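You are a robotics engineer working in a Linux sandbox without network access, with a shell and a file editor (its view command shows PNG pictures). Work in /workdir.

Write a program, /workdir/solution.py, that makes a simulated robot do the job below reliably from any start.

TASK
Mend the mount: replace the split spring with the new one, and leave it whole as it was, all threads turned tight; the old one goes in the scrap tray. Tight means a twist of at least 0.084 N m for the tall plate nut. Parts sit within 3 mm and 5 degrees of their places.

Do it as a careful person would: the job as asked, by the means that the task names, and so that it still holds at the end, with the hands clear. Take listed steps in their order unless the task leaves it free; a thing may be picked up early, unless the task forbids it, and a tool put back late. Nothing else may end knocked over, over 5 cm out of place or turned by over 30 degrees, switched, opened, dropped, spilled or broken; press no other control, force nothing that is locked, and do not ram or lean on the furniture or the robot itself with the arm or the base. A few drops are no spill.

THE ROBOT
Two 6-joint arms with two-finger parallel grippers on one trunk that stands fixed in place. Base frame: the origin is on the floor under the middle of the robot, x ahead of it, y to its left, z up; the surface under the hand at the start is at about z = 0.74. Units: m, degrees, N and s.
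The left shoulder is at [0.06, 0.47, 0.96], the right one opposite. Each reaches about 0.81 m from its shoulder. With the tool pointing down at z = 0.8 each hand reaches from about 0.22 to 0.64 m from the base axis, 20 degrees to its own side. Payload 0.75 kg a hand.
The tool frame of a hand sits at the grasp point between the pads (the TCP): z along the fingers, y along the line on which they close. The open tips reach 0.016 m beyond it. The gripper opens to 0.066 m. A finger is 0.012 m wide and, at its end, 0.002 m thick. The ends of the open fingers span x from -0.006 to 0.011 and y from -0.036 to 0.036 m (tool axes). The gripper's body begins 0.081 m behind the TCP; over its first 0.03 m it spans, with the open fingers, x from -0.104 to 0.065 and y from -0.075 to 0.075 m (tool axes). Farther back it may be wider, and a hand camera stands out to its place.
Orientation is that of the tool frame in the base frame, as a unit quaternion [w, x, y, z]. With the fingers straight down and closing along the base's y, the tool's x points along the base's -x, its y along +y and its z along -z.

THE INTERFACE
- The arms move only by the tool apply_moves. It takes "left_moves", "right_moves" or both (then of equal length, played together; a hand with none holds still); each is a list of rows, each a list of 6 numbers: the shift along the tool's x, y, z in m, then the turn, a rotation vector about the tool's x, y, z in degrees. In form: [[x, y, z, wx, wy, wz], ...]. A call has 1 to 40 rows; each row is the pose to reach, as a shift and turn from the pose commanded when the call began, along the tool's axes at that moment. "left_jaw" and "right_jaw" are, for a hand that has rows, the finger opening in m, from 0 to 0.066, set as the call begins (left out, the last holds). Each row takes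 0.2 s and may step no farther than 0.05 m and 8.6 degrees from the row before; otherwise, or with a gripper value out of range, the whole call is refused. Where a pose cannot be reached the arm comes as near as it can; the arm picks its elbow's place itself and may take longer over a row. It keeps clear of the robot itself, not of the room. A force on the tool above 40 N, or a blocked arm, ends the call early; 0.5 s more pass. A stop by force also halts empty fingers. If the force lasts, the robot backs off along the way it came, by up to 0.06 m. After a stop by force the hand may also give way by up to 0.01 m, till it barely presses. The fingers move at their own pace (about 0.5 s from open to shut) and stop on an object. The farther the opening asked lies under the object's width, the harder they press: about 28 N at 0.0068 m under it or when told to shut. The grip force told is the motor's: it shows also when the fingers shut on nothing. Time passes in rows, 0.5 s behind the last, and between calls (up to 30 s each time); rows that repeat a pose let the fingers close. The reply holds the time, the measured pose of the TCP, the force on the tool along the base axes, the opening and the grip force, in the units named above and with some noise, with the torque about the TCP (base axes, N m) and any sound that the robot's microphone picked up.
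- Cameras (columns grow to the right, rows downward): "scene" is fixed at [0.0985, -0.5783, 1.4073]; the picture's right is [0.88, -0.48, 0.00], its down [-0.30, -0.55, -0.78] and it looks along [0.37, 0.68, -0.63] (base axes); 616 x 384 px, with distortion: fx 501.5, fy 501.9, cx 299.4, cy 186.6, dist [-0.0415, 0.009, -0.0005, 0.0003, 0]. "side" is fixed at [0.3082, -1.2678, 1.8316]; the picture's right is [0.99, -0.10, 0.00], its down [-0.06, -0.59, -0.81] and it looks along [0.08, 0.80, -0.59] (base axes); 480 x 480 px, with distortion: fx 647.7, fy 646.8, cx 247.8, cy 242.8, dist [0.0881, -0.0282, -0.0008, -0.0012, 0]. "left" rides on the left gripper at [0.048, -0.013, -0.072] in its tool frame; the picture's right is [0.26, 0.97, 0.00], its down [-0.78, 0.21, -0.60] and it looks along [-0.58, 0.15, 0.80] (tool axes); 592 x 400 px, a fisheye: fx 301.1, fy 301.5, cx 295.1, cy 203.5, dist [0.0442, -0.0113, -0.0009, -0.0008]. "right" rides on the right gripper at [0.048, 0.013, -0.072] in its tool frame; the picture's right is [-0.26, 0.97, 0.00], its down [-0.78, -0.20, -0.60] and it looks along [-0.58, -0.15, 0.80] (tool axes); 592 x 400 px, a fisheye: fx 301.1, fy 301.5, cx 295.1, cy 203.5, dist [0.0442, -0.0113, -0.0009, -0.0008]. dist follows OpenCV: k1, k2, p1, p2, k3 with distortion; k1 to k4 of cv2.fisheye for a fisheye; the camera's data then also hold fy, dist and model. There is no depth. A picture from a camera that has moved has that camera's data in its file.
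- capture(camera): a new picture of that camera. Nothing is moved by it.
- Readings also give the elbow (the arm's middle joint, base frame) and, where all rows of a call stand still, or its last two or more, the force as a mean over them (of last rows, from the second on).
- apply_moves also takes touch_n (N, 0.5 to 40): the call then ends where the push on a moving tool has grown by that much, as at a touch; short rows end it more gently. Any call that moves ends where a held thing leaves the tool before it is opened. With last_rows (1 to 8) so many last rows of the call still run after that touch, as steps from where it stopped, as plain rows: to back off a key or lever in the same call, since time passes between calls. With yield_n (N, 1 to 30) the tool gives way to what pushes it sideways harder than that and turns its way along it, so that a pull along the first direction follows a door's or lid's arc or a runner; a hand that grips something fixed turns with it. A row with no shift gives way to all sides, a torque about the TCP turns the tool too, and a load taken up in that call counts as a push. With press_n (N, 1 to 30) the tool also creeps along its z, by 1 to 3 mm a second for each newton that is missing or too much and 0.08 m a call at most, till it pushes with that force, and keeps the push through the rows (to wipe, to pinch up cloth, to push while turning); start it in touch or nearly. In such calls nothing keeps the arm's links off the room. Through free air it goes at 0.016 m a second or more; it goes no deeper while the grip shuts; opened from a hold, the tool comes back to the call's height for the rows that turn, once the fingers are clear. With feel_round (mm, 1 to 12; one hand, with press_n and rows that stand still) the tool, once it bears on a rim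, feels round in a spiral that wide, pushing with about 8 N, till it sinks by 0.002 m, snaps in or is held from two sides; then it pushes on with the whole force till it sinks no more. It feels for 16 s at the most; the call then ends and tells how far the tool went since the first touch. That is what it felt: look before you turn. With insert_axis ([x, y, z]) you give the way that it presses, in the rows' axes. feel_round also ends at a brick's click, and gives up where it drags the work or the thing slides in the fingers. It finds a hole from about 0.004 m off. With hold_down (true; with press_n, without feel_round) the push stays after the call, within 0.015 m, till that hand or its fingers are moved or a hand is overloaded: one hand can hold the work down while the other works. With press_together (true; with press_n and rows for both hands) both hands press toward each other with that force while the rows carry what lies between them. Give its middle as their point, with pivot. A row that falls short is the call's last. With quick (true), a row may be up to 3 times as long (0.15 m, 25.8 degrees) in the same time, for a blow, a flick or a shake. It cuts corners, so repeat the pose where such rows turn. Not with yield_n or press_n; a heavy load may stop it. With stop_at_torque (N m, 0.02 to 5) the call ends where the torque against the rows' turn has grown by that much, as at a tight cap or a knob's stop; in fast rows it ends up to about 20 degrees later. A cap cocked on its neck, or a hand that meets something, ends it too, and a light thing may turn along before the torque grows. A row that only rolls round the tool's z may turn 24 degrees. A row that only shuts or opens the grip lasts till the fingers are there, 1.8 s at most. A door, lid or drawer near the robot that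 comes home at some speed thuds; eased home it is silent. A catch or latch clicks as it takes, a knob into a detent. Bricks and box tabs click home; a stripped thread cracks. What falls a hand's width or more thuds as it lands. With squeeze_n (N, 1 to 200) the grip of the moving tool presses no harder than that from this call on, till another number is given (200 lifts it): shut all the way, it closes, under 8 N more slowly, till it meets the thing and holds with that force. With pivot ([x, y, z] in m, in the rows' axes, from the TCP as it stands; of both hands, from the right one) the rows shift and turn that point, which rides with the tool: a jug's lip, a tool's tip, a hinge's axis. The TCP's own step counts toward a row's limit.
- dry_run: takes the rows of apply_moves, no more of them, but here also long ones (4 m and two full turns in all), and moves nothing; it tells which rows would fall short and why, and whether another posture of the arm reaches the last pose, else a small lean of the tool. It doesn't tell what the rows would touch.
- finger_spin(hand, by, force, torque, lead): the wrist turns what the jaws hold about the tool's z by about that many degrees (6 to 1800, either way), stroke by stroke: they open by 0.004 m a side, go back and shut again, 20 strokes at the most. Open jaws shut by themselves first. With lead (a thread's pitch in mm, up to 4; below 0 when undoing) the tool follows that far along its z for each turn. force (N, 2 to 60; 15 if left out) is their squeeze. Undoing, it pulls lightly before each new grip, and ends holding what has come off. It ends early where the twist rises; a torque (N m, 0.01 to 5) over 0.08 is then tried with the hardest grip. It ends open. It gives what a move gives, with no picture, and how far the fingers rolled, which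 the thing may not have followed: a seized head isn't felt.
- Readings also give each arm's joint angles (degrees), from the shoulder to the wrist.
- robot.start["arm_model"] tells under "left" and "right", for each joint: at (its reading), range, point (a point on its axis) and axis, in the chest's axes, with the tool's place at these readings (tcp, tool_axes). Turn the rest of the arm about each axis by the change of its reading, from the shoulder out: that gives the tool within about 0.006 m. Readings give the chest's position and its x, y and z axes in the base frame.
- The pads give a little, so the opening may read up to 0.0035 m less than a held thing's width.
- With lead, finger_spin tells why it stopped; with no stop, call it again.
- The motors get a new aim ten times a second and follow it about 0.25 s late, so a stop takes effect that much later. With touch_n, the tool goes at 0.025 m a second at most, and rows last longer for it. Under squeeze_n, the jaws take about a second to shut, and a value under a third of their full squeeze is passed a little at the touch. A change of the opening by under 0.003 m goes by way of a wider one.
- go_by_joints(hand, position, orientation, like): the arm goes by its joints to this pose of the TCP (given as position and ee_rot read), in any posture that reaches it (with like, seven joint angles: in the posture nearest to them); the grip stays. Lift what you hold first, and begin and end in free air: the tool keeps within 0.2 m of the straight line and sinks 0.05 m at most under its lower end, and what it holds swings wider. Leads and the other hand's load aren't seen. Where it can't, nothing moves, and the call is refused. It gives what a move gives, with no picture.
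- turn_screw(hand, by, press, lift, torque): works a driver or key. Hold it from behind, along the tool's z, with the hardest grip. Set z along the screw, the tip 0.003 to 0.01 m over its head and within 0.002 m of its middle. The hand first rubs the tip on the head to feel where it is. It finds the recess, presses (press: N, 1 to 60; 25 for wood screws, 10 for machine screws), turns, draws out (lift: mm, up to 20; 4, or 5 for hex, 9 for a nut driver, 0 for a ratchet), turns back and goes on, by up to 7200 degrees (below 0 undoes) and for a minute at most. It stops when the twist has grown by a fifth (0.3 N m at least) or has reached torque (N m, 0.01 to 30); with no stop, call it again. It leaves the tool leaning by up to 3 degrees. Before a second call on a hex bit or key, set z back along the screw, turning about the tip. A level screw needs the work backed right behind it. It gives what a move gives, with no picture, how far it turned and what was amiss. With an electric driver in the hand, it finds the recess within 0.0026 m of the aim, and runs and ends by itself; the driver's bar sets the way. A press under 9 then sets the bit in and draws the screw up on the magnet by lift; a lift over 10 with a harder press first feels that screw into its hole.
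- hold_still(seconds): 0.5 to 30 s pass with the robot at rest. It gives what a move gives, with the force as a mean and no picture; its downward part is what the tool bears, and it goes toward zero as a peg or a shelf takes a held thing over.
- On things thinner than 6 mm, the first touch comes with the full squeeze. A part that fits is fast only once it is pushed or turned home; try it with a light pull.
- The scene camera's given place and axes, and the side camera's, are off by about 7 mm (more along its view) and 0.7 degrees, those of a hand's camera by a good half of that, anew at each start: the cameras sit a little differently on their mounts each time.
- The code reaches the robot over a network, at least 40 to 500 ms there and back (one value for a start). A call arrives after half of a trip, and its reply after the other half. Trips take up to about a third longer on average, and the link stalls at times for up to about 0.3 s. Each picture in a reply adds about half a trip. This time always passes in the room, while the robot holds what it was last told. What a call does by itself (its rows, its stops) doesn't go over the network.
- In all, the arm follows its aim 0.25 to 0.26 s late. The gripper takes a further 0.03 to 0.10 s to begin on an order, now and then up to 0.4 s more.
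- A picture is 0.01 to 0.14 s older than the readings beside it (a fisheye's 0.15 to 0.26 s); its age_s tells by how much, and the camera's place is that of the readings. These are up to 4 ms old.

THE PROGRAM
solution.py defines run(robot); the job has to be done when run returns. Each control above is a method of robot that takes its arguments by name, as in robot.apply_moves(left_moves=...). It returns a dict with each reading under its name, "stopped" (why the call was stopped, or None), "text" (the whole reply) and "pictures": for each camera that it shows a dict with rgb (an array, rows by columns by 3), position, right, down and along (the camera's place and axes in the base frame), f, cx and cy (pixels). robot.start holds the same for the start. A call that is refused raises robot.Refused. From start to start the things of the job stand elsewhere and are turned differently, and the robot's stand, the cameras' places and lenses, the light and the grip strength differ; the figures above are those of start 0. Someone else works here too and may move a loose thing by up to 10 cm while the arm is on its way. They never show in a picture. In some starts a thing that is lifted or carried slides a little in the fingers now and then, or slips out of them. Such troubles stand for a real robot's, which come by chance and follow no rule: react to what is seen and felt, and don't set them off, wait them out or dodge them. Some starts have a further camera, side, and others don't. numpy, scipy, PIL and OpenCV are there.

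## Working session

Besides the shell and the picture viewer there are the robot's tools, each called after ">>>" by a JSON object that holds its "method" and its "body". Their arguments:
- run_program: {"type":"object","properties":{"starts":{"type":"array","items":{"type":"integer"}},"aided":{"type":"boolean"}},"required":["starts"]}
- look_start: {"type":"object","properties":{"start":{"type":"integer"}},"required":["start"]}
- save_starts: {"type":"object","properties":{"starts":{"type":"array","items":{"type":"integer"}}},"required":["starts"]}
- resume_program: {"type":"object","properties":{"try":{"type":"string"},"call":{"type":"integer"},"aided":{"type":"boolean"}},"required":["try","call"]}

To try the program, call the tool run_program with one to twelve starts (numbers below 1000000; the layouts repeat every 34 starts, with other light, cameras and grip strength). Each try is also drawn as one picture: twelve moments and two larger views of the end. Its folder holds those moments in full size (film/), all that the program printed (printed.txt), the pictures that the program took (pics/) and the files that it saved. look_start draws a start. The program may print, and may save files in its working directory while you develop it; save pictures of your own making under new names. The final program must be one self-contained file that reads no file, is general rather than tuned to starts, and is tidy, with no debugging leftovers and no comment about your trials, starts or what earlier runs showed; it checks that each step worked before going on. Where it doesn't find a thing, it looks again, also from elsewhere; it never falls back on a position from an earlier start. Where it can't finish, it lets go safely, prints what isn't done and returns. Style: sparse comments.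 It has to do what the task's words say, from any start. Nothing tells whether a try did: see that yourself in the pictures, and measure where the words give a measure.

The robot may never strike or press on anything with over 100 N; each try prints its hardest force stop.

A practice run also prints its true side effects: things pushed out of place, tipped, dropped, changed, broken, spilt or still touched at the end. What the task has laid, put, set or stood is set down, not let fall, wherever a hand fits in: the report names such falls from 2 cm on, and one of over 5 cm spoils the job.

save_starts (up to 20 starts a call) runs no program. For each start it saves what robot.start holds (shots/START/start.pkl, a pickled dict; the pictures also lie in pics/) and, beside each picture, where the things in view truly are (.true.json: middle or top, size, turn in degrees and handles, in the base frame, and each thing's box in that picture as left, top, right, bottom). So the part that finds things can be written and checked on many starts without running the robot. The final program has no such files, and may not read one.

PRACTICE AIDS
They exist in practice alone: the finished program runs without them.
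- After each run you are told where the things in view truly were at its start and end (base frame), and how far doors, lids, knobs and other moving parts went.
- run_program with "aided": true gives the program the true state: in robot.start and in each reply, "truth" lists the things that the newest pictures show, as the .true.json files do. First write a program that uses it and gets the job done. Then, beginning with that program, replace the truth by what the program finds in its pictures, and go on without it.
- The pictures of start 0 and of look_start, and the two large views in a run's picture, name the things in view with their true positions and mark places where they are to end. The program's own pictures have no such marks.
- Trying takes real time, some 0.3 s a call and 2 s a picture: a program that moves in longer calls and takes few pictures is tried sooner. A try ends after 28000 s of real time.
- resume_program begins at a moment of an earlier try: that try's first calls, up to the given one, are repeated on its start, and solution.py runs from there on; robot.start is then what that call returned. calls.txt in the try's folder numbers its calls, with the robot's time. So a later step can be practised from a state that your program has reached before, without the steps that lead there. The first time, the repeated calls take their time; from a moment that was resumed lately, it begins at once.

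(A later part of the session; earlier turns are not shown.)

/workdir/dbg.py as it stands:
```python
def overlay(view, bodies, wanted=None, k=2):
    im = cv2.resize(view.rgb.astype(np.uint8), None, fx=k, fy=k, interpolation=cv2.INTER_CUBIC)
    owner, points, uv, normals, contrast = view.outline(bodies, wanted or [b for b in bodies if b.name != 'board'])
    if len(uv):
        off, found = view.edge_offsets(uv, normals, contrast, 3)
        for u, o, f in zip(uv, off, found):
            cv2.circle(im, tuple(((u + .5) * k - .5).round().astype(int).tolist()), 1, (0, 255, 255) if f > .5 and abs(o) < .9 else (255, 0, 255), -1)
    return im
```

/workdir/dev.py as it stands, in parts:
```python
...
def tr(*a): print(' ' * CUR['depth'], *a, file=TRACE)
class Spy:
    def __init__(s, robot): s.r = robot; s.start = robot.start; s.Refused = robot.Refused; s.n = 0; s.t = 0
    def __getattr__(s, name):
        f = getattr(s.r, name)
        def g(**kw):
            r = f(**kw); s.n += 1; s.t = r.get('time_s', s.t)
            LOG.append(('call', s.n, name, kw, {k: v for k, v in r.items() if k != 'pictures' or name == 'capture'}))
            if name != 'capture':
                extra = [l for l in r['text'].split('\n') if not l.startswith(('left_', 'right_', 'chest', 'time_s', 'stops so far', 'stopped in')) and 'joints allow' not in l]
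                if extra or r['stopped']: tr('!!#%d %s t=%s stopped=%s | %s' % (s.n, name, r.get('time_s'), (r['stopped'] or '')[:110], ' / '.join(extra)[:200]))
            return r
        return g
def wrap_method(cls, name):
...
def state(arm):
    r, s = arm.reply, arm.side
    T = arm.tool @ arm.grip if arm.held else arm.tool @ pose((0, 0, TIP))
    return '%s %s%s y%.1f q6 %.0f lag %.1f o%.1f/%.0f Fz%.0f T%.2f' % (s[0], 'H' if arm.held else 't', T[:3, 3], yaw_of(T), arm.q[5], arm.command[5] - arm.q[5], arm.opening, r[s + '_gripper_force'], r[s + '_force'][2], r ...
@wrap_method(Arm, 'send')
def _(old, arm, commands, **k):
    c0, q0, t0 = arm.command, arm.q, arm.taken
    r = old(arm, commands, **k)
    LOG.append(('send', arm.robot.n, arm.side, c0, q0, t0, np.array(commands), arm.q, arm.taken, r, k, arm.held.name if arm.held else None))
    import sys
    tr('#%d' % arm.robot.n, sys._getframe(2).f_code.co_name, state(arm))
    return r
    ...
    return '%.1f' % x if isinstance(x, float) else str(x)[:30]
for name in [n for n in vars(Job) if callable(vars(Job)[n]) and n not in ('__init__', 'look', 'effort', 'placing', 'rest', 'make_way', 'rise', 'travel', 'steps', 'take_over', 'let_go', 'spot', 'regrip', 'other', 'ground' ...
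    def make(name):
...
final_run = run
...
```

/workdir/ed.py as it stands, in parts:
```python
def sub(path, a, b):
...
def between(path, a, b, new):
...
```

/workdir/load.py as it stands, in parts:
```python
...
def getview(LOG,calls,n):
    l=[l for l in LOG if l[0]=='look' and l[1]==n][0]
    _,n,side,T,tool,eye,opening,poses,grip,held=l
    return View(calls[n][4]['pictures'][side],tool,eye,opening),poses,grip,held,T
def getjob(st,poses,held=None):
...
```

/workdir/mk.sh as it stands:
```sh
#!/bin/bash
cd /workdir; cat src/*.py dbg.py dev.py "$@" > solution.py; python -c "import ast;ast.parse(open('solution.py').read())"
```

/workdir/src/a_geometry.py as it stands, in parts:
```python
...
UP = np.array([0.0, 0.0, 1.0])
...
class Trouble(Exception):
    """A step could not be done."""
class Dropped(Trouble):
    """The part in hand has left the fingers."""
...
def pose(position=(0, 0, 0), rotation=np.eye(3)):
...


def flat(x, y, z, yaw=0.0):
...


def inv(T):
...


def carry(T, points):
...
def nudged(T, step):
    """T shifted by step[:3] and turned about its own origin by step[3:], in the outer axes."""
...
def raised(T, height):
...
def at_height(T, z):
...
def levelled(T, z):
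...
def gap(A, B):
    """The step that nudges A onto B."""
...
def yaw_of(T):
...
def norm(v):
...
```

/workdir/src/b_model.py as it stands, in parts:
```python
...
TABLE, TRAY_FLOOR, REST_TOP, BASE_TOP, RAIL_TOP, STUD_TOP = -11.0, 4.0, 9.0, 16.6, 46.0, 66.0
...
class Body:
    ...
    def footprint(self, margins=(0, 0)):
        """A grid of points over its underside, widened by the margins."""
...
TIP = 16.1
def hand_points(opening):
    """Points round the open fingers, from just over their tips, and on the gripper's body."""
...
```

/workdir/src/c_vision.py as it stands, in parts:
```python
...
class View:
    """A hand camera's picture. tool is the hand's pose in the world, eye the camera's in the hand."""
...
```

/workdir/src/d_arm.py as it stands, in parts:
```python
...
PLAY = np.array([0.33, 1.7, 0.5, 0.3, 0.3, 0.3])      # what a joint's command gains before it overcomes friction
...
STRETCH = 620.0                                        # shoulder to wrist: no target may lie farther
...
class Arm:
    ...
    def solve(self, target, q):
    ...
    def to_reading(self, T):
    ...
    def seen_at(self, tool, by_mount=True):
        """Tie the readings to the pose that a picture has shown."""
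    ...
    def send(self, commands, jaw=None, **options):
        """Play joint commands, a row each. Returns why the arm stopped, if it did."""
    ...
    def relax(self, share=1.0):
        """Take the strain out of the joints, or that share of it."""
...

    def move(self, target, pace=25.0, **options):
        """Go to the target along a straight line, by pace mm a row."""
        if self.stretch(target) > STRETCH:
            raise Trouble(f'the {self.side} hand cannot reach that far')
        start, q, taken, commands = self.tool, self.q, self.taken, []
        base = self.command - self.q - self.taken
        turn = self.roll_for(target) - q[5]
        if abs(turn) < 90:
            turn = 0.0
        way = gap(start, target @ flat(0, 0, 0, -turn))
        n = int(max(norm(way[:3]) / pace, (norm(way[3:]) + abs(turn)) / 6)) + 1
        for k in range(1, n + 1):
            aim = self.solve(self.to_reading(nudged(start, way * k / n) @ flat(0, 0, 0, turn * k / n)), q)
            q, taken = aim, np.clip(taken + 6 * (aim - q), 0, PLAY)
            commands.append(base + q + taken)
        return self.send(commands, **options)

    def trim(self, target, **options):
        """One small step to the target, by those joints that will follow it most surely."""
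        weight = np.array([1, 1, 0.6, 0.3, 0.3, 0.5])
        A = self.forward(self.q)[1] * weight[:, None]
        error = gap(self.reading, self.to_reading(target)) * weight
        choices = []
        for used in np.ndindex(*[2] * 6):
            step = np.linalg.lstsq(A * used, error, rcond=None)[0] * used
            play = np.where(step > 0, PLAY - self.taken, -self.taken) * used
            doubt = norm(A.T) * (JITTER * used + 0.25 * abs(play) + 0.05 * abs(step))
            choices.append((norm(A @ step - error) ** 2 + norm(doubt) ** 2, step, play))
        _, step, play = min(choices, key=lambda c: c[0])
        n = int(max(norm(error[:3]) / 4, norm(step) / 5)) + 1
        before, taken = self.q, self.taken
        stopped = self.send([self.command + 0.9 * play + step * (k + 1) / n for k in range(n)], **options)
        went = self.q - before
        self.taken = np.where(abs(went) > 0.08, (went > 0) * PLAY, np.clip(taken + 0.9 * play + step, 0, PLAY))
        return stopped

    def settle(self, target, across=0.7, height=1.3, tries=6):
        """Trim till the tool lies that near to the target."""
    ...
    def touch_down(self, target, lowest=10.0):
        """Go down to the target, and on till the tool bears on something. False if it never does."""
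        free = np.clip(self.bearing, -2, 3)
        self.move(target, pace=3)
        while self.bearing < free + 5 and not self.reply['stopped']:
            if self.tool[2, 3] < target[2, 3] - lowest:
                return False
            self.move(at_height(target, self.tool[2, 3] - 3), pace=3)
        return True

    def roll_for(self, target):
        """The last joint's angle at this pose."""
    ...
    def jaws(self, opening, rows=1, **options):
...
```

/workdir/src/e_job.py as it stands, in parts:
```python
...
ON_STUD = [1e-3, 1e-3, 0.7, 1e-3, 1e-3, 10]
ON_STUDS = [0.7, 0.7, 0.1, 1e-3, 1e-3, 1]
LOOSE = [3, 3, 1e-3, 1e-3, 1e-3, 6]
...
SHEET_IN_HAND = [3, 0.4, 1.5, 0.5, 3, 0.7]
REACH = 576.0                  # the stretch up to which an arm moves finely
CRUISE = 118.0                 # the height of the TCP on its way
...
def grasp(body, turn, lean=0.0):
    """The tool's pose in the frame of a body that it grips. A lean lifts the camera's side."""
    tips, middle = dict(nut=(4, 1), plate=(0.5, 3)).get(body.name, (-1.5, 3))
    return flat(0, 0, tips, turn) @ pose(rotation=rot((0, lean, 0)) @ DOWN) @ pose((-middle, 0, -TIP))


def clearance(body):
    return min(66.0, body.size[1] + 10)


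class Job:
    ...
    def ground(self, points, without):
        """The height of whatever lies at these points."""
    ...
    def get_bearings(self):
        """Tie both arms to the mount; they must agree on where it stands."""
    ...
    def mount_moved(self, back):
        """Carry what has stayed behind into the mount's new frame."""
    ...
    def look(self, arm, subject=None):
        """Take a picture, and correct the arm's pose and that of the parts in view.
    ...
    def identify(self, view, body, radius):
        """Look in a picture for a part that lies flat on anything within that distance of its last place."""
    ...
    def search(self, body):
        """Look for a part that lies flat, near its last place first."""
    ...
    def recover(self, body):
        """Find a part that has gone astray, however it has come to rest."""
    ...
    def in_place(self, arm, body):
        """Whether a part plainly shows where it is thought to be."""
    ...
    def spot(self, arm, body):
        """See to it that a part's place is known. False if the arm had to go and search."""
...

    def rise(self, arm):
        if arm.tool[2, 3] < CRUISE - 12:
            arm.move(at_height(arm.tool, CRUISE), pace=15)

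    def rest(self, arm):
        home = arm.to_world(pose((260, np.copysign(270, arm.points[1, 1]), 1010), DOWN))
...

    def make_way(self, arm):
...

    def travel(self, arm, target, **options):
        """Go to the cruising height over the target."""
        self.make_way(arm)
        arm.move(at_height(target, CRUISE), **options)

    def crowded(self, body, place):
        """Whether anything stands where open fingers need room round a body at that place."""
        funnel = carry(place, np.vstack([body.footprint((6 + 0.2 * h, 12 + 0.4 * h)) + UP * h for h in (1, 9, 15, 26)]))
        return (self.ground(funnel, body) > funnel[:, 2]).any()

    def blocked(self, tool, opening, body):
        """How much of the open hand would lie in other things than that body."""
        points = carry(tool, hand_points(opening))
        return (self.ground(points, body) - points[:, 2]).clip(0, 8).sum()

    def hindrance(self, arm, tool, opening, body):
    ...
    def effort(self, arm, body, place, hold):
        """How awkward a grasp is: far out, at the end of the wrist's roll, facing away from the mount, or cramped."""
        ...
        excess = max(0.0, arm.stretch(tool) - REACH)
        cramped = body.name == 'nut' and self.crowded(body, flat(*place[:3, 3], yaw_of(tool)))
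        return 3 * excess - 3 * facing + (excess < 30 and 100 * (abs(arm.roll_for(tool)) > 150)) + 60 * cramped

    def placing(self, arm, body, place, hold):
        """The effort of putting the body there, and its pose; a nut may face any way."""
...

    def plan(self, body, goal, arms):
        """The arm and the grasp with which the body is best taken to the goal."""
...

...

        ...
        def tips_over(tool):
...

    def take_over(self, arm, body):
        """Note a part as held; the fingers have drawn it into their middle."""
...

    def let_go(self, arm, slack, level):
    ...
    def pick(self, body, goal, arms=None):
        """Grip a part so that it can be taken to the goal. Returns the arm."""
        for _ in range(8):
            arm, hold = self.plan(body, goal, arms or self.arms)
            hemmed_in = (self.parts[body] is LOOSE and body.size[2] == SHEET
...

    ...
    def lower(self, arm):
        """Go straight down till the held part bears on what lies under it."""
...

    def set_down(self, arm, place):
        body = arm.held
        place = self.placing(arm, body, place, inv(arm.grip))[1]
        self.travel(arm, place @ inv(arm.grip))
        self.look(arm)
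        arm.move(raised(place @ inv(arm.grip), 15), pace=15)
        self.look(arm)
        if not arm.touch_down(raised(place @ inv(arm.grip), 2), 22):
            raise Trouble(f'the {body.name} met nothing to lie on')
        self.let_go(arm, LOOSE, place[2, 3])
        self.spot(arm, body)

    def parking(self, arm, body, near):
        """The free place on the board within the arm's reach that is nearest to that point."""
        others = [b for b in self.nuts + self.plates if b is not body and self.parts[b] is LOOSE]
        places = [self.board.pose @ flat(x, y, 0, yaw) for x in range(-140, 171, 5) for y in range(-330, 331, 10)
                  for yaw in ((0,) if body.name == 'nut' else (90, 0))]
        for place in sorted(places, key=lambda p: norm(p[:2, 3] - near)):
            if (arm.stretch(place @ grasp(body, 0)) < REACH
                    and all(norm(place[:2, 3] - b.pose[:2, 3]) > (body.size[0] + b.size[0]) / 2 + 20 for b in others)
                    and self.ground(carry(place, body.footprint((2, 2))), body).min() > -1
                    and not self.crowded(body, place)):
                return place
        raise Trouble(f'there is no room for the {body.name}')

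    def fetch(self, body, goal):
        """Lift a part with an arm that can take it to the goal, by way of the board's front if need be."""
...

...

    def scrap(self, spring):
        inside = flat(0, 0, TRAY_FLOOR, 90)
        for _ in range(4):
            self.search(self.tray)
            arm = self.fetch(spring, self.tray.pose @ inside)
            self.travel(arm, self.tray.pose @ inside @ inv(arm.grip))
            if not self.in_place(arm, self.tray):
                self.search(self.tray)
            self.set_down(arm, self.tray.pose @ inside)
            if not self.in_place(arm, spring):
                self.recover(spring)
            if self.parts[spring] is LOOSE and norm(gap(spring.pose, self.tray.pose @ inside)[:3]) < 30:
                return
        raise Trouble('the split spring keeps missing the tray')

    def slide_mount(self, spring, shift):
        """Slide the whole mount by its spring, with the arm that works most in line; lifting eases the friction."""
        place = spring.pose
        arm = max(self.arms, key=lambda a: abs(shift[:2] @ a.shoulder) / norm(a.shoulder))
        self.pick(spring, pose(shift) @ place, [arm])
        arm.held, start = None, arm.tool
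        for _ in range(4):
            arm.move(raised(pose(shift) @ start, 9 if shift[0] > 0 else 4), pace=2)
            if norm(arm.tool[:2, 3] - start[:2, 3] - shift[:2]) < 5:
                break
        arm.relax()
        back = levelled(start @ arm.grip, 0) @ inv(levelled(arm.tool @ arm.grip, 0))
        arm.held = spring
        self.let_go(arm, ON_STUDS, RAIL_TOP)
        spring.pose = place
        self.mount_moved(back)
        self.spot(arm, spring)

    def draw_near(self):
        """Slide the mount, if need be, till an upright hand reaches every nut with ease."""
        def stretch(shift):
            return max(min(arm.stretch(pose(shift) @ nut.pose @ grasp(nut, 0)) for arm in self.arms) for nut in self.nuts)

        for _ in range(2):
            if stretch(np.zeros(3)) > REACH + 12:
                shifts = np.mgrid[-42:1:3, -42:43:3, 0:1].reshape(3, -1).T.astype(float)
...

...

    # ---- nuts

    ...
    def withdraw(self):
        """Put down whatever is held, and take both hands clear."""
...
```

```bash
cd /workdir && grep -B14 -A22 '!!#703' runs/019_start83/trace.txt | sed -E 's/^ +//; s/  +/ /g; s/\[ /[/g; s/ lag / l/' | cut -c1-140; cat ed.py; python t29.py 019 2>&1 | tail -5
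```

```text
> screw_on (nut[-59. 174. -0.], (20.0, 46.0)) t=1356
> start_nut (nut[-59. 174. -0.], (20.0, 46.0)) t=1356
> fetch (nut[-59. 174. -0.], [20. 46. 66.]) t=1356
> pick (nut[-59. 174. -0.], [20. 46. 66.]) t=1356
> plan (nut[-59. 174. -0.], [20. 46. 66.], (left, right)) t=1356
< plan (left, [1. -1. 20.])
> reach_for (left, nut[-59. 174. -0.], [1. -1. 20.]) t=1356
#696 move l t[-20.3 47.9 101.4] y-145.0 q6 -85 l-0.1 o22.6/0 Fz-5 T0.03
#697 move l t[-56.5 169.4 108.2] y117.6 q6 17 l0.4 o65.8/0 Fz-2 T-0.01
#698 LOOK corr [0.1 0.8 0.6 -0.3 -0.3 0.3] mo183/307 nu34/51 
#699 move l t[-57.8 173.2 24.3] y117.8 q6 16 l0.3 o23.0/0 Fz3 T0.02
#700 LOOK corr [0. 0. -1.5 0.7 -0.4 0.8] mo36/60 nu60/71 NOMOUNT 
#701 move l t[-60.1 172.7 16.2] y118.2 q6 17 l0.3 o23.0/0 Fz4 T-0.03
#702 trim l t[-58.1 172. 16.4] y118.5 q6 17 l-0.1 o22.8/0 Fz4 T-0.01
!!#703 apply_moves t=1370.2 stopped=stopped in row 5 (left hand): the force on the tool passed its limit at 40 N (the readings are from afte
#703 move l t[-56.1 169.4 15.7] y120.1 q6 16 l0.0 o22.7/0 Fz4 T-0.01
< reach_for False
> plan (nut[-58. 173. -0.], [20. 46. 66.], (left, right)) t=1370
< plan (left, [1. -1. 20.])
> reach_for (left, nut[-58. 173. -0.], [1. -1. 20.]) t=1370
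#704 move l t[-55.7 169.1 106. ] y119.7 q6 17 l-0.1 o22.8/0 Fz-6 T-0.08
#705 move l t[-58.6 172.9 99.6] y118.9 q6 18 l0.1 o66.0/0 Fz0 T-0.06
#706 LOOK corr [-0.3 -0.8 1.2 -0.6 0.4 -0.5] mo190/311 nu43/53 
#707 move l t[-55.8 169.6 30.8] y118.2 q6 17 l-0.7 o22.7/0 Fz4 T0.04
#708 LOOK corr [0. 0. 0.4 0.4 0. 0.2] mo50/87 nu52/73 NOMOUNT 
#709 move l t[-57.1 170.5 16.4] y120.7 q6 14 l-0.1 o22.7/0 Fz5 T0.10
#710 move l t[-57.3 168.6 13.4] y121.6 q6 13 l1.1 o22.5/0 Fz33 T0.20
< reach_for False
> plan (nut[-59. 172. -0.], [20. 46. 66.], (left, right)) t=1382
< plan (left, [1. 0. 20.])
> reach_for (left, nut[-59. 172. -0.], [1. 0. 20.]) t=1382
#711 move l t[-55.4 170. 89.9] y120.9 q6 15 l0.0 o22.7/0 Fz-6 T-0.04
#712 move l t[-57.1 170. 103.2] y-179.8 q6 -45 l-0.2 o65.7/0 Fz-5 T0.01
#713 LOOK corr [-0.2 -0.5 -0.2 -0.2 -0.3 -0.2] mo111/185 nu32/55 
#714 move l t[-57.3 172.8 25.9] y-178.9 q6 -46 l-0.0 o22.9/0 Fz4 T0.06
#715 LOOK corr [0. 0. 1. 0.3 0.2 0.6] mo43/58 nu53/72 NOMOUNT 
#716 move l t[-56.8 171. 17.9] y-179.7 q6 -45 l0.4 o22.9/0 Fz4 T0.05
def sub(path, a, b):
    path='/workdir/'+path
    s=open(path).read(); assert s.count(a)==1,(path,s.count(a),a); open(path,'w').write(s.replace(a,b))
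def between(path, a, b, new):
    path='/workdir/'+path
    s=open(path).read(); assert s.count(a)==1,(path,s.count(a),a); i=s.index(a); j=s.index(b,i); open(path,'w').write(s[:i]+new+s[j:])
J='src/e_job.py'; A='src/d_arm.py'; V='src/c_vision.py'; M='src/b_model.py'; G='src/a_geometry.py'
start97 n6 -118|0.5|12.0|-0.03 -104|0.7|12.1|0.07 -91|1.9|12.1|0.20 -87|2.0|12.1|0.31 -84|2.2|12.3|0.28 ['58.19 dyaw 3']
start98 n5 -128|0.9|12.5|0.05 -114|0.5|12.5|0.06 -101|1.3|12.5|0.16 -91|1.8|12.1|0.24 -87|2.4|12.1|0.30 ['58.19 dyaw 3']
start98 n14 2|0.7|12.0|0.02 16|0.7|12.0|0.07 30|1.3|12.1|0.11 40|1.7|12.1|0.21 46|2.3|12.1|0.25 ['57.92 dyaw 3']
start98 n5 -135|0.0|12.1|-0.01 -122|0.4|12.2|-0.01 -108|0.9|12.2|0.07 -95|1.5|12.2|0.17 -87|2.3|12.6|0.32 ['58.29 dyaw 6']
start98 n5 -136|0.0|12.4|0.01 -122|0.4|12.3|0.08 -108|0.6|12.3|0.04 -95|1.2|12.3|0.17 -84|2.2|12.2|0.31 ['58.17 dyaw 4']
```

```bash
cd /workdir && cat > e11.py <<'EOF'
from ed import *
between(A, "    def move(self, target, pace=25.0, **options):", "    def trim(", '''    def path(self, target, pace):
        """Poses along the straight way to the target, at most pace mm apart."""
        turn = self.roll_for(target) - self.q[5]
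        if abs(turn) < 90:
            turn = 0.0
        way = gap(self.tool, target @ flat(0, 0, 0, -turn))
        n = int(max(norm(way[:3]) / pace, (norm(way[3:]) + abs(turn)) / 6)) + 1
        return [nudged(self.tool, way * k / n) @ flat(0, 0, 0, turn * k / n) for k in range(1, n + 1)]

    def follow(self, path, **options):
        """Go through these poses, a row each."""
        if self.stretch(path[-1]) > STRETCH:
            raise Trouble(f'the {self.side} hand cannot reach that far')
        q, taken, commands = self.q, self.taken, []
        base = self.command - self.q - self.taken
        for tool in path:
            aim = self.solve(self.to_reading(tool), q)
            q, taken = aim, np.clip(taken + 6 * (aim - q), 0, PLAY)
            commands.append(base + q + taken)
        return self.send(commands, **options)

    def move(self, target, pace=25.0, **options):
        return self.follow(self.path(target, pace), **options)

''')
between(A, "        free = np.clip(self.bearing, -2, 3)", "        while self.bearing < free + 5", '''        free = np.clip(self.bearing, -2, 3)
        for tool in self.path(target, 9):
            if self.move(tool, pace=3) or self.bearing > 15:
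                return True
''')
sub(J, "(-1.5, 3))", "(-5, 3))")
sub(J, '''def clearance(body):''', '''def tips_over(place, tool):
    """How high the fingertips are over the underside of a part at that place."""
    return carry(inv(place) @ tool, (-2.5, 0, TIP))[2]


def clearance(body):''')
between(J, "    def rise(self, arm):", "    def rest(self, arm):", '''    def safe_height(self, arm, tool):
        """The height at which the TCP may pass this pose. A sheet is carried low, so that it cannot fall far."""
        if self.parts.get(arm.held) is not SHEET_IN_HAND:
            return CRUISE
        points = np.vstack([carry(arm.grip, arm.held.footprint((15, 15))), hand_points(arm.opening + 20)])
        points = carry(at_height(tool, 0), points)
        return (self.ground(points, None) - points[:, 2]).max() + 20

    def rise(self, arm):
        height = self.safe_height(arm, arm.tool)
        if arm.tool[2, 3] < height - 8:
            arm.move(at_height(arm.tool, height), pace=15)

''')
between(J, "    def travel(self, arm, target, **options):", "    def blocked(", '''    def travel(self, arm, target, **options):
        """Go to a safe height over the target."""
        self.make_way(arm)
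        path = arm.path(at_height(target, arm.tool[2, 3]), 20)
        heights, rows = np.array([self.safe_height(arm, tool) for tool in path]), np.arange(len(path))
        ramps = 15 * (abs(rows - rows[:, None]) - 1).clip(0)
        arm.follow([at_height(tool, z) for tool, z in zip(path, (heights - ramps).max(1))], **options)

    def crowded(self, body, place, margin):
        """Whether anything stands within that margin of where open fingers need room round a body."""
        funnel = [body.footprint((margin + 6 + 0.2 * h, margin + 12 + 0.4 * h)) + UP * h for h in (1, 9, 15, 26)]
        funnel = carry(place, np.vstack(funnel))
        return (self.ground(funnel, body) > funnel[:, 2]).any()

''')
sub(J, '''        cramped = body.name == 'nut' and self.crowded(body, flat(*place[:3, 3], yaw_of(tool)))
        return 3 * excess - 3 * facing + (excess < 30 and 100 * (abs(arm.roll_for(tool)) > 150)) + 60 * cramped''',
'''        cramped = body.name == 'nut' and sum(self.blocked(tool, clearance(body) + extra, body) for extra in (0, 12))
        return 3 * excess - 3 * facing + (excess < 30 and 100 * (abs(arm.roll_for(tool)) > 150)) + cramped''')
between(J, "    def plan(self, body, goal, arms):", "    def take_over(", '''    def plan(self, body, goal, arms, doubt):
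        """The arm and the grasp with which the body is best taken to the goal. With doubt, others get their chance."""
        def cost(arm, turn, lean, chance):
            hold = grasp(body, turn, lean)
            return chance + lean + self.effort(arm, body, body.pose, hold) + min(self.placing(arm, body, goal, hold)[0], 70)

        choices = []
        for arm, turn in product(arms, np.arange(0, 360, body.period)):
            chance = self.random.uniform(0, doubt)
            choices += [(arm, turn, lean, chance) for lean in ((0,) if body.name == 'nut' else range(0, 31, 3))]
        arm, turn, lean, _ = min(choices, key=lambda c: cost(*c))
        return arm, grasp(body, turn, lean)

    def reach_for(self, arm, body, hold):
        """Bring the open fingers round a part. Fails where it has moved."""
        def over(tips):
            return body.pose @ raised(hold, tips - tips_over(np.eye(4), hold))

        expected, top = body.pose, body.size[2]
        self.travel(arm, over(0), jaw=66)
        for near in (False, True):
            if not self.spot(arm, body) or norm(gap(expected, body.pose)) > 25:
                return False
            if not near:
                arm.move(over(top + 17), pace=15, jaw=clearance(body))
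        arm.move(over(top + 6.5), pace=5)
        arm.settle(over(top + 6.5), 1.8, 4)
        beside = carry(body.pose, [(0, side * (body.size[1] / 2 + 4), 0) for side in (-1, 1)])
        if self.parts[body] is ON_STUD or (self.ground(beside, body) < beside[:, 2] - 7).all():
            arm.move(body.pose @ hold, pace=4)
            arm.settle(body.pose @ hold, 1.5, 2)
            return True
        arm.touch_down(over(1.5))
        tips = tips_over(body.pose, arm.tool)
        if abs(tips) <= 5:
            arm.seen_at(raised(arm.tool, -tips), False)
            arm.relax(0.7)
        elif tips < 0:
            arm.move(body.pose @ hold, pace=4)
        return tips <= 5

''')
sub(J, '''        for _ in range(8):
            arm, hold = self.plan(body, goal, arms or self.arms)''', '''        for failures in range(8):
            arm, hold = self.plan(body, goal, arms or self.arms, 15 * failures)''')
between(J, "    def set_down(self, arm, place):", "    def fetch(", '''    def set_down(self, arm, place):
        body = arm.held
        place = self.placing(arm, body, place, inv(arm.grip))[1]
        self.travel(arm, place @ inv(arm.grip))
        self.look(arm)
        arm.move(raised(place @ inv(arm.grip), 17), pace=15)
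        self.look(arm)
        if not arm.touch_down(raised(place @ inv(arm.grip), 2 - min(0, tips_over(arm.grip, np.eye(4)))), 22):
            raise Trouble(f'the {body.name} met nothing to lie on')
        self.let_go(arm, LOOSE, place[2, 3])
        self.spot(arm, body)

    def parking(self, arm, body, near):
        """A free place on the board within the arm's reach: near to that point, and roomy if it can be."""
        others = [b for b in self.nuts + self.plates if b is not body and self.parts[b] is LOOSE]
        places = [self.board.pose @ flat(x, y, 0, yaw) for x in range(-140, 171, 5) for y in range(-330, 331, 10)
                  for yaw in ((0,) if body.name == 'nut' else (90, 0))]
        for place, margin in sorted(product(places, (0, 6, 12)), key=lambda c: norm(c[0][:2, 3] - near) - 5 * c[1]):
            if (arm.stretch(place @ grasp(body, 0)) < REACH
                    and all(norm(place[:2, 3] - b.pose[:2, 3]) > (body.size[0] + b.size[0]) / 2 + 20 for b in others)
                    and self.ground(carry(place, body.footprint((2, 2))), body).min() > -1
                    and not self.crowded(body, place, margin)):
                return place
        raise Trouble(f'there is no room for the {body.name}')

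''')
between(J, "    def scrap(self, spring):", "    # ---- nuts", '''    def scrap(self, spring):
        inside = flat(0, 0, TRAY_FLOOR, 90)
        for _ in range(4):
            self.search(self.tray)
            arm = self.fetch(spring, self.tray.pose @ inside)
            self.travel(arm, self.tray.pose @ inside @ inv(arm.grip))
            if self.identify(self.look(arm, self.tray)[0], self.tray, 140):
                self.set_down(arm, self.tray.pose @ inside)
            else:
                self.lower(arm)
                self.let_go(arm, LOOSE, 0)
                self.recover(spring)
                continue
            if not self.in_place(arm, spring):
                self.recover(spring)
            if self.parts[spring] is LOOSE and norm(gap(spring.pose, self.tray.pose @ inside)[:3]) < 30:
                return
        raise Trouble('the split spring keeps missing the tray')

    def slide_mount(self, spring, shift):
        """Slide the mount by its spring, by as much of the shift as lies along an arm, which is stiff only that way."""
        place = spring.pose
        arm = max(self.arms, key=lambda a: abs(shift[:2] @ a.shoulder) / norm(a.shoulder))
        way = np.r_[arm.shoulder, 0] / norm(arm.shoulder)
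        self.pick(spring, pose(shift) @ place, [arm])
        arm.held, start = None, arm.tool
        if shift @ way < 0:
            arm.move(raised(start, 10), pace=3)
        for _ in range(3):
            left = (shift - gap(start, arm.tool)[:3]) @ way
            if abs(left) > 5:
                arm.move(pose(way * left + UP * 4) @ start @ pose() if False else nudged(at_height(arm.tool, start[2, 3] + 4), np.r_[way * left, gap(arm.tool, start)[3:]]), pace=2)
        arm.relax()
        back = levelled(start @ arm.grip, 0) @ inv(levelled(arm.tool @ arm.grip, 0))
        arm.held = spring
        self.let_go(arm, ON_STUDS, RAIL_TOP)
        spring.pose = place
        self.mount_moved(back)
        self.spot(arm, spring)

    def draw_near(self):
        """Slide the mount, if need be, till an upright hand reaches every nut with ease."""
        def stretch(shift):
            return max(min(arm.stretch(pose(shift) @ nut.pose @ grasp(nut, 0)) for arm in self.arms) for nut in self.nuts)

        for _ in range(3):
            if stretch(np.zeros(3)) > REACH + 12:
                shifts = np.mgrid[-42:1:3, -42:43:3, 0:1].reshape(3, -1).T.astype(float)
                self.slide_mount(self.old, min(shifts, key=lambda s: norm(s) + 5 * max(0, stretch(s) - REACH)))

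    def slide_back(self):
        for _ in range(3):
            if norm(self.board.pose[:2, 3]) > 12:
                self.slide_mount(self.new, self.board.pose[:3, 3])

''')
sub(J, "pose(way * left + UP * 4) @ start @ pose() if False else ", "")
EOF
python e11.py && python - <<'EOF'
import re
s=open('/workdir/dev.py').read()
s=s.replace("""LOG.append(('call', s.n, name, kw, {k: v for k, v in r.items() if k != 'pictures' or name == 'capture'}))""",
"""LOG.append(('call', s.n, name, kw, {k: packed(v) if k == 'pictures' else v for k, v in r.items() if k != 'pictures' or name == 'capture'}))""")
s=s.replace("class Spy:","""def packed(ps): return {c: {**p, 'rgb': cv2.imencode('.jpg', p['rgb'], [cv2.IMWRITE_JPEG_QUALITY, 96, cv2.IMWRITE_JPEG_SAMPLING_FACTOR, cv2.IMWRITE_JPEG_SAMPLING_FACTOR_444])[1]} for c, p in ps.items()}
class Spy:""")
s=s.replace("Fz%.0f T%.2f'","F%.0f,%.0f Fz%.0f T%.2f'").replace("r[s + '_force'][2], r[s + '_ft","*r[s + '_force'], r[s + '_ft")
s=s.replace("sys._getframe(2).f_code.co_name","sys._getframe(2).f_code.co_name.replace('follow', 'move')")
s=s.replace("'view_from')]","'view_from', 'safe_height')]")
open('/workdir/dev.py','w').write(s)
s=open('/workdir/load.py').read()
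s=s.replace("return View(calls[n][4]['pictures'][side],tool,eye,opening)","p=calls[n][4]['pictures'][side]\n    if p['rgb'].ndim<3: p={**p,'rgb':cv2.imdecode(p['rgb'],1)}\n    return View(p,tool,eye,opening)")
open('/workdir/load.py','w').write(s)
import cv2; print(cv2.IMWRITE_JPEG_SAMPLING_FACTOR_444)
EOF
cat > exp4.py <<'EOF'
# dev only: slide the mount in and back out
def experiment(robot):
    job = Job(robot)
    job.get_bearings(); job.draw_near()
    for _ in range(3):
        if norm(job.board.pose[:2, 3]) > 12:
            job.slide_mount(job.old, job.board.pose[:3, 3])
    job.withdraw()
EOF
./mk.sh exp4.py
```

```text
1118481
```

>>> {"method": "run_program", "body": {"starts": [80,83,96,84,13,98]}}

```text
start 80: the program ran to its end; ended at 90 s after 50 calls; force stops 0; side effects: none; picture: runs/020_start80/film.png
truly, at the start (base frame, m): spring middle [0.54, -0.22, 0.763], turned -90.0 degrees; thick clamp plate middle [0.445, 0.066, 0.806], turned -90.0 degrees; thick clamp plate middle [0.445, -0.026, 0.806], turned -90.0 degrees; tall plate nut middle [0.425, 0.066, 0.814], turned -90.0 degrees; tall plate nut middle [0.465, 0.066, 0.814], turned -90.0 degrees; tall plate nut middle [0.425, -0.026, 0.814], turned -90.0 degrees; tall plate nut middle [0.465, -0.026, 0.814], turned -90.0 degrees; split spring middle [0.445, 0.02, 0.8], turned -90.0 degrees; scrap top [0.42, 0.27, 0.755], turned -90.0 degrees; rocker spring mount middle [0.445, 0.02, 0.784], turned -90.0 degrees; spring job board middle [0.46, 0.02, 0.75], turned -90.0 degrees; scrap tray middle [0.42, 0.27, 0.765], turned -90.0 degrees
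truly, at the end (base frame, m): spring middle [0.54, -0.22, 0.763], turned -90.0 degrees; thick clamp plate middle [0.437, 0.069, 0.806], turned -90.0 degrees; thick clamp plate middle [0.436, -0.023, 0.806], turned -90.0 degrees; tall plate nut middle [0.417, 0.069, 0.814], turned -90.0 degrees; tall plate nut middle [0.457, 0.069, 0.814], turned -90.0 degrees; tall plate nut middle [0.416, -0.023, 0.814], turned -90.0 degrees; tall plate nut middle [0.456, -0.023, 0.814], turned -90.0 degrees; split spring middle [0.437, 0.023, 0.8], turned -90.0 degrees; scrap top [0.42, 0.27, 0.755], turned -90.0 degrees; scrap tray middle [0.42, 0.27, 0.765], turned -90.0 degrees; rocker spring mount middle [0.437, 0.023, 0.784], turned -90.0 degrees; spring job board middle [0.46, 0.02, 0.75], turned -90.0 degrees
done 50 89.7

start 83: the program ran to its end; ended at 60 s after 34 calls; force stops 0; side effects: none; picture: runs/020_start83/film.png
truly, at the start (base frame, m): spring middle [0.54, -0.22, 0.763], turned -90.0 degrees; thick clamp plate middle [0.445, 0.066, 0.806], turned -90.0 degrees; thick clamp plate middle [0.445, -0.026, 0.806], turned -90.0 degrees; tall plate nut middle [0.425, 0.066, 0.814], turned -90.0 degrees; tall plate nut middle [0.465, 0.066, 0.814], turned -90.0 degrees; tall plate nut middle [0.425, -0.026, 0.814], turned -90.0 degrees; tall plate nut middle [0.465, -0.026, 0.814], turned -90.0 degrees; split spring middle [0.445, 0.02, 0.8], turned -90.0 degrees; scrap top [0.42, 0.27, 0.755], turned -90.0 degrees; rocker spring mount middle [0.445, 0.02, 0.784], turned -90.0 degrees; spring job board middle [0.46, 0.02, 0.75], turned -90.0 degrees; scrap tray middle [0.42, 0.27, 0.765], turned -90.0 degrees
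truly, at the end (base frame, m): spring middle [0.54, -0.22, 0.763], turned -90.0 degrees; thick clamp plate middle [0.446, 0.066, 0.806], turned -90.0 degrees; thick clamp plate middle [0.445, -0.026, 0.806], turned -90.0 degrees; tall plate nut middle [0.426, 0.066, 0.814], turned -90.0 degrees; tall plate nut middle [0.466, 0.066, 0.814], turned -90.0 degrees; tall plate nut middle [0.425, -0.026, 0.814], turned -90.0 degrees; tall plate nut middle [0.465, -0.026, 0.814], turned -90.0 degrees; split spring middle [0.445, 0.02, 0.8], turned -90.0 degrees; scrap top [0.42, 0.27, 0.755], turned -90.0 degrees; scrap tray middle [0.42, 0.27, 0.765], turned -90.0 degrees; rocker spring mount middle [0.445, 0.02, 0.784], turned -90.0 degrees; spring job board middle [0.46, 0.02, 0.75], turned -90.0 degrees
done 34 59.5

start 96: the program ran to its end; ended at 66 s after 38 calls; force stops 0; side effects: none; picture: runs/020_start96/film.png
truly, at the start (base frame, m): spring middle [0.54, -0.22, 0.763], turned -90.0 degrees; thick clamp plate middle [0.445, 0.066, 0.806], turned -90.0 degrees; thick clamp plate middle [0.445, -0.026, 0.806], turned -90.0 degrees; tall plate nut middle [0.425, 0.066, 0.814], turned -90.0 degrees; tall plate nut middle [0.465, 0.066, 0.814], turned -90.0 degrees; tall plate nut middle [0.425, -0.026, 0.814], turned -90.0 degrees; tall plate nut middle [0.465, -0.026, 0.814], turned -90.0 degrees; split spring middle [0.445, 0.02, 0.8], turned -90.0 degrees; scrap top [0.42, 0.27, 0.755], turned -90.0 degrees; rocker spring mount middle [0.445, 0.02, 0.784], turned -90.0 degrees; spring job board middle [0.46, 0.02, 0.75], turned -90.0 degrees; scrap tray middle [0.42, 0.27, 0.765], turned -90.0 degrees
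truly, at the end (base frame, m): spring middle [0.54, -0.22, 0.763], turned -90.0 degrees; thick clamp plate middle [0.445, 0.063, 0.806], turned -92.0 degrees; thick clamp plate middle [0.442, -0.029, 0.806], turned -92.0 degrees; tall plate nut middle [0.425, 0.064, 0.814], turned -92.0 degrees; tall plate nut middle [0.465, 0.063, 0.814], turned -92.0 degrees; tall plate nut middle [0.422, -0.028, 0.814], turned -92.0 degrees; tall plate nut middle [0.462, -0.029, 0.814], turned -92.0 degrees; split spring middle [0.443, 0.017, 0.8], turned -92.0 degrees; scrap top [0.42, 0.27, 0.755], turned -90.0 degrees; scrap tray middle [0.42, 0.27, 0.765], turned -90.0 degrees; rocker spring mount middle [0.443, 0.017, 0.784], turned -92.0 degrees; spring job board middle [0.46, 0.02, 0.75], turned -90.0 degrees
done 38 66.2

start 84: the program ran to its end; ended at 55 s after 35 calls; force stops 0; side effects: none; picture: runs/020_start84/film.png
truly, at the start (base frame, m): spring middle [0.54, -0.22, 0.763], turned -90.0 degrees; thick clamp plate middle [0.445, 0.066, 0.806], turned -90.0 degrees; thick clamp plate middle [0.445, -0.026, 0.806], turned -90.0 degrees; tall plate nut middle [0.425, 0.066, 0.814], turned -90.0 degrees; tall plate nut middle [0.465, 0.066, 0.814], turned -90.0 degrees; tall plate nut middle [0.425, -0.026, 0.814], turned -90.0 degrees; tall plate nut middle [0.465, -0.026, 0.814], turned -90.0 degrees; split spring middle [0.445, 0.02, 0.8], turned -90.0 degrees; scrap top [0.42, 0.27, 0.755], turned -90.0 degrees; scrap tray middle [0.42, 0.27, 0.765], turned -90.0 degrees; rocker spring mount middle [0.445, 0.02, 0.784], turned -90.0 degrees; spring job board middle [0.46, 0.02, 0.75], turned -90.0 degrees
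truly, at the end (base frame, m): spring middle [0.54, -0.22, 0.763], turned -90.0 degrees; thick clamp plate middle [0.445, 0.064, 0.806], turned -92.0 degrees; thick clamp plate middle [0.441, -0.028, 0.806], turned -92.0 degrees; tall plate nut middle [0.425, 0.065, 0.814], turned -92.0 degrees; tall plate nut middle [0.465, 0.063, 0.814], turned -92.0 degrees; tall plate nut middle [0.421, -0.027, 0.814], turned -92.0 degrees; tall plate nut middle [0.461, -0.029, 0.814], turned -92.0 degrees; split spring middle [0.443, 0.018, 0.8], turned -92.0 degrees; scrap top [0.42, 0.27, 0.755], turned -90.0 degrees; scrap tray middle [0.42, 0.27, 0.765], turned -90.0 degrees; rocker spring mount middle [0.443, 0.018, 0.784], turned -92.0 degrees; spring job board middle [0.46, 0.02, 0.75], turned -90.0 degrees
done 35 55.0

start 13: the program ran to its end; ended at 64 s after 34 calls; force stops 0; side effects: none; picture: runs/020_start13/film.png
truly, at the start (base frame, m): spring middle [0.54, -0.17, 0.763], turned -90.0 degrees; thick clamp plate middle [0.445, 0.116, 0.806], turned -90.0 degrees; thick clamp plate middle [0.445, 0.024, 0.806], turned -90.0 degrees; tall plate nut middle [0.425, 0.116, 0.814], turned -90.0 degrees; tall plate nut middle [0.465, 0.116, 0.814], turned -90.0 degrees; tall plate nut middle [0.425, 0.024, 0.814], turned -90.0 degrees; tall plate nut middle [0.465, 0.024, 0.814], turned -90.0 degrees; split spring middle [0.445, 0.07, 0.8], turned -90.0 degrees; scrap top [0.42, 0.32, 0.755], turned -90.0 degrees; scrap tray middle [0.42, 0.32, 0.765], turned -90.0 degrees; rocker spring mount middle [0.445, 0.07, 0.784], turned -90.0 degrees; spring job board middle [0.46, 0.07, 0.75], turned -90.0 degrees
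truly, at the end (base frame, m): spring middle [0.54, -0.17, 0.763], turned -90.0 degrees; thick clamp plate middle [0.443, 0.115, 0.806], turned -89.0 degrees; thick clamp plate middle [0.445, 0.023, 0.806], turned -89.0 degrees; tall plate nut middle [0.423, 0.115, 0.814], turned -89.0 degrees; tall plate nut middle [0.463, 0.116, 0.814], turned -89.0 degrees; tall plate nut middle [0.425, 0.023, 0.814], turned -89.0 degrees; tall plate nut middle [0.465, 0.024, 0.814], turned -89.0 degrees; split spring middle [0.444, 0.069, 0.8], turned -89.0 degrees; scrap top [0.42, 0.32, 0.755], turned -90.0 degrees; scrap tray middle [0.42, 0.32, 0.765], turned -90.0 degrees; rocker spring mount middle [0.444, 0.069, 0.784], turned -89.0 degrees; spring job board middle [0.46, 0.07, 0.75], turned -90.0 degrees
done 34 63.4

start 98: the program ran to its end; ended at 59 s after 39 calls; force stops 0; side effects: none; picture: runs/020_start98/film.png
truly, at the start (base frame, m): spring middle [0.54, -0.22, 0.763], turned -90.0 degrees; thick clamp plate middle [0.445, 0.066, 0.806], turned -90.0 degrees; thick clamp plate middle [0.445, -0.026, 0.806], turned -90.0 degrees; tall plate nut middle [0.425, 0.066, 0.814], turned -90.0 degrees; tall plate nut middle [0.465, 0.066, 0.814], turned -90.0 degrees; tall plate nut middle [0.425, -0.026, 0.814], turned -90.0 degrees; tall plate nut middle [0.465, -0.026, 0.814], turned -90.0 degrees; split spring middle [0.445, 0.02, 0.8], turned -90.0 degrees; scrap top [0.42, 0.27, 0.755], turned -90.0 degrees; scrap tray middle [0.42, 0.27, 0.765], turned -90.0 degrees; rocker spring mount middle [0.445, 0.02, 0.784], turned -90.0 degrees; spring job board middle [0.46, 0.02, 0.75], turned -90.0 degrees
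truly, at the end (base frame, m): spring middle [0.54, -0.22, 0.763], turned -90.0 degrees; thick clamp plate middle [0.445, 0.068, 0.806], turned -90.0 degrees; thick clamp plate middle [0.445, -0.024, 0.806], turned -90.0 degrees; tall plate nut middle [0.425, 0.068, 0.814], turned -90.0 degrees; tall plate nut middle [0.465, 0.068, 0.814], turned -90.0 degrees; tall plate nut middle [0.425, -0.024, 0.814], turned -90.0 degrees; tall plate nut middle [0.465, -0.024, 0.814], turned -90.0 degrees; split spring middle [0.445, 0.022, 0.8], turned -90.0 degrees; scrap top [0.42, 0.27, 0.755], turned -90.0 degrees; scrap tray middle [0.42, 0.27, 0.765], turned -90.0 degrees; rocker spring mount middle [0.445, 0.022, 0.784], turned -90.0 degrees; spring job board middle [0.46, 0.02, 0.75], turned -90.0 degrees
done 39 59.3
```

```bash
cd /workdir && for r in runs/020_*; do echo == $r; awk '/> slide_mount/ {print} /jaws/ && !on && !/o6[56]/ {on=1} on && /relax/ {on=0} on' $r/trace.txt | grep -v '< pick' | sed -E 's/^ +//; s/ +/ /g; s/ y-?[0-9.]+ q6.* F(-?[0-9]+,)/ F\1/; s/ T.*//; s/> slide_mount.*\], /\n/' | tr '\n' '|'; echo; done
```

```text
== runs/020_start13
|[-18. 27. 0.]) t=5|#10 jaws l t[-0.1 -2.9 40.1] F-1,1 Fz4|#11 move l t[-19.5 17.2 41.4] F19,-20 Fz-10||[ 19.1 -20.4 0. ]) t=29|#24 jaws l t[ 0.2 4.2 41.5] F-4,4 Fz6|#25 move l t[-1.6 5.6 42. ] F5,-5 Fz-17|#26 move l t[10.7 -8.8 43.1] F-22,23 Fz0|#27 move l t[ 18.7 -17. 43.4] F-20,19 Fz-3|
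== runs/020_start80
|[-33. -18. 0.]) t=5|#10 jaws r t[-0.8 -3.9 36.1] F-2,-3 Fz2|#11 move r t[-19.6 -27.6 36.9] F20,23 Fz-11||[-12. 6. 0.]) t=29|#25 jaws l t[-0.2 2.5 39.6] F-2,1 Fz5|#26 move l t[-6.5 10.2 39.7] F19,-23 Fz-10||[25.1 16.1 0. ]) t=54|#40 jaws r t[-0.2 -2.8 39.1] F-1,-4 Fz5|#41 move r t[-1.1 -3.7 39.2] F7,10 Fz-14|#42 move r t[10.2 9.6 39. ] F-20,-26 Fz-1|#43 move r t[16.3 17.7 39. ] F-20,-25 Fz-0|
== runs/020_start83
|[-27. -9. 0.]) t=4|#10 jaws r t[ 0.1 -2.7 40.2] F-10,-12 Fz3|#11 move r t[-11.7 -19.1 40.9] F18,23 Fz-10||[11.7 16.7 0. ]) t=28|#24 jaws r t[ 0.3 -2.6 39.7] F-8,-10 Fz2|#25 move r t[-0.6 -3.8 40.3] F8,10 Fz-14|#26 move r t[ 4.4 4.4 39.5] F-21,-28 Fz0|#27 move r t[12. 14.2 40.5] F-16,-19 Fz-2|
== runs/020_start84
|[-36. -21. 0.]) t=5|#10 jaws r t[-0.7 -2.5 39.2] F-6,-5 Fz5|#11 move r t[-22.8 -29.9 40.8] F19,21 Fz-10||[21.4 27.9 0. ]) t=28|#25 jaws r t[-0.2 -2. 40. ] F6,4 Fz7|#26 move r t[-1.8 -3.6 40.4] F8,10 Fz-14|#27 move r t[14.4 17.4 40.4] F-24,-26 Fz-0|#28 move r t[19.4 24.8 40.2] F-22,-27 Fz-1|
== runs/020_start96
|[-30. -18. 0.]) t=5|#14 jaws r t[-0.4 -3.1 38.3] F-4,-6 Fz0|#15 move r t[-19.3 -26.4 39.3] F18,23 Fz-13||[18.8 23.7 0. ]) t=34|#28 jaws r t[-0.6 -3.3 38.9] F-7,-7 Fz2|#29 move r t[-2.4 -5.7 39.1] F5,7 Fz-16|#30 move r t[13. 12.8 38.7] F-22,-26 Fz-2|#31 move r t[16.7 17.7 38.8] F-20,-24 Fz-4|
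== runs/020_start98
|[-24. -15. 0.]) t=5|#13 jaws r t[-0.3 -2.5 38.8] F5,5 Fz4|#14 move r t[-14.7 -20.1 40. ] F21,24 Fz-12||[14.4 17.8 0. ]) t=30|#29 jaws r t[-0.3 -1.3 38.3] F-9,-8 Fz2|#30 move r t[-1.9 -3.3 38.8] F10,12 Fz-16|#31 move r t[ 8.5 11. 38.1] F-21,-25 Fz-5|#32 move r t[13.2 17.3 39.3] F-9,-12 Fz-9|
```

```bash
cd /workdir && cat > e12.py <<'EOF'
from ed import *
between(J, "    def scrap(self, spring):", "    def slide_mount(", '''    def scrap(self, spring):
        inside = flat(0, 0, TRAY_FLOOR, 90)
        self.search(self.tray)
        for _ in range(4):
            arm = self.fetch(spring, self.tray.pose @ inside)
            self.travel(arm, self.tray.pose @ inside @ inv(arm.grip))
            self.identify(self.look(arm, self.tray)[0], self.tray, 140)
            self.set_down(arm, self.tray.pose @ inside)
            if not self.in_place(arm, spring):
                self.recover(spring)
            self.search(self.tray)
            if self.parts[spring] is LOOSE and norm(gap(spring.pose, self.tray.pose @ inside)[:3]) < 30:
                return
        raise Trouble('the split spring keeps missing the tray')

''')
between(J, "        if shift @ way < 0:", "        arm.relax()\n        back =", '''        if shift @ way < 0:
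            # A push would press the mount down, so the hand first takes some of its weight.
            arm.move(raised(start, 13), pace=3)
        for _ in range(3):
            here = at_height(pose(arm.tool[:3, 3], start[:3, :3]), start[2, 3] + 4)
            left = (shift - gap(start, here)[:3]) @ way
            if abs(left) > 5:
                arm.move(pose(way * left) @ here, pace=2)
''')
EOF
python e12.py && cat > exp3.py <<'EOF'
# dev only: the job up to the plates, with a drop in nearly every carry of a sheet
import zlib
def experiment(robot):
    rng = np.random.default_rng(zlib.crc32(repr(robot.start['left_position']).encode()) + 11)
    S = dict(mode=None, tray=False)
    def drop(arm):
        b = arm.held; S['mode'] = None
        print('INJECT drop', b.name, (arm.tool @ arm.grip)[:3, 3].round(), robot.n); tr('INJECT drop', b.name, (arm.tool @ arm.grip)[:3, 3].round())
        arm.jaws(min(66, arm.opening + 3.5), 1)
        raise Dropped('-')
    @wrap_method(Job, 'persist')
    def _(old, job, step, body, *a):
        S['mode'] = None if body.name == 'nut' else rng.choice(['carry', 'none'], p=[.85, .15])
        return old(job, step, body, *a)
    @wrap_method(Arm, 'follow')
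    def _(old, arm, path, **k):
        if arm.held and S['mode'] == 'carry' and norm(path[-1][:2, 3] - arm.tool[:2, 3]) > 60:
            old(arm, path[:rng.integers(1, len(path) + 1)], **k)
            drop(arm)
        return old(arm, path, **k)
    @wrap_method(Job, 'travel')
    def _(old, job, arm, target, **k):
        if arm.held is job.old and not S['tray'] and rng.random() < 0.3:
            S['tray'] = True
            shift = flat(rng.uniform(-40, 60), rng.uniform(-25, 0), 0)
            job.tray.pose = shift @ job.tray.pose; target = shift @ target
            print('INJECT tray', job.tray.pose[:3, 3].round(), robot.n); tr('INJECT tray', job.tray.pose[:3, 3].round())
        return old(job, arm, target, **k)
    steps = Job.steps
    Job.steps = lambda job: steps(job)[:-5]
    final_run(robot)
EOF
./mk.sh exp3.py
```

```text
(no output)
```

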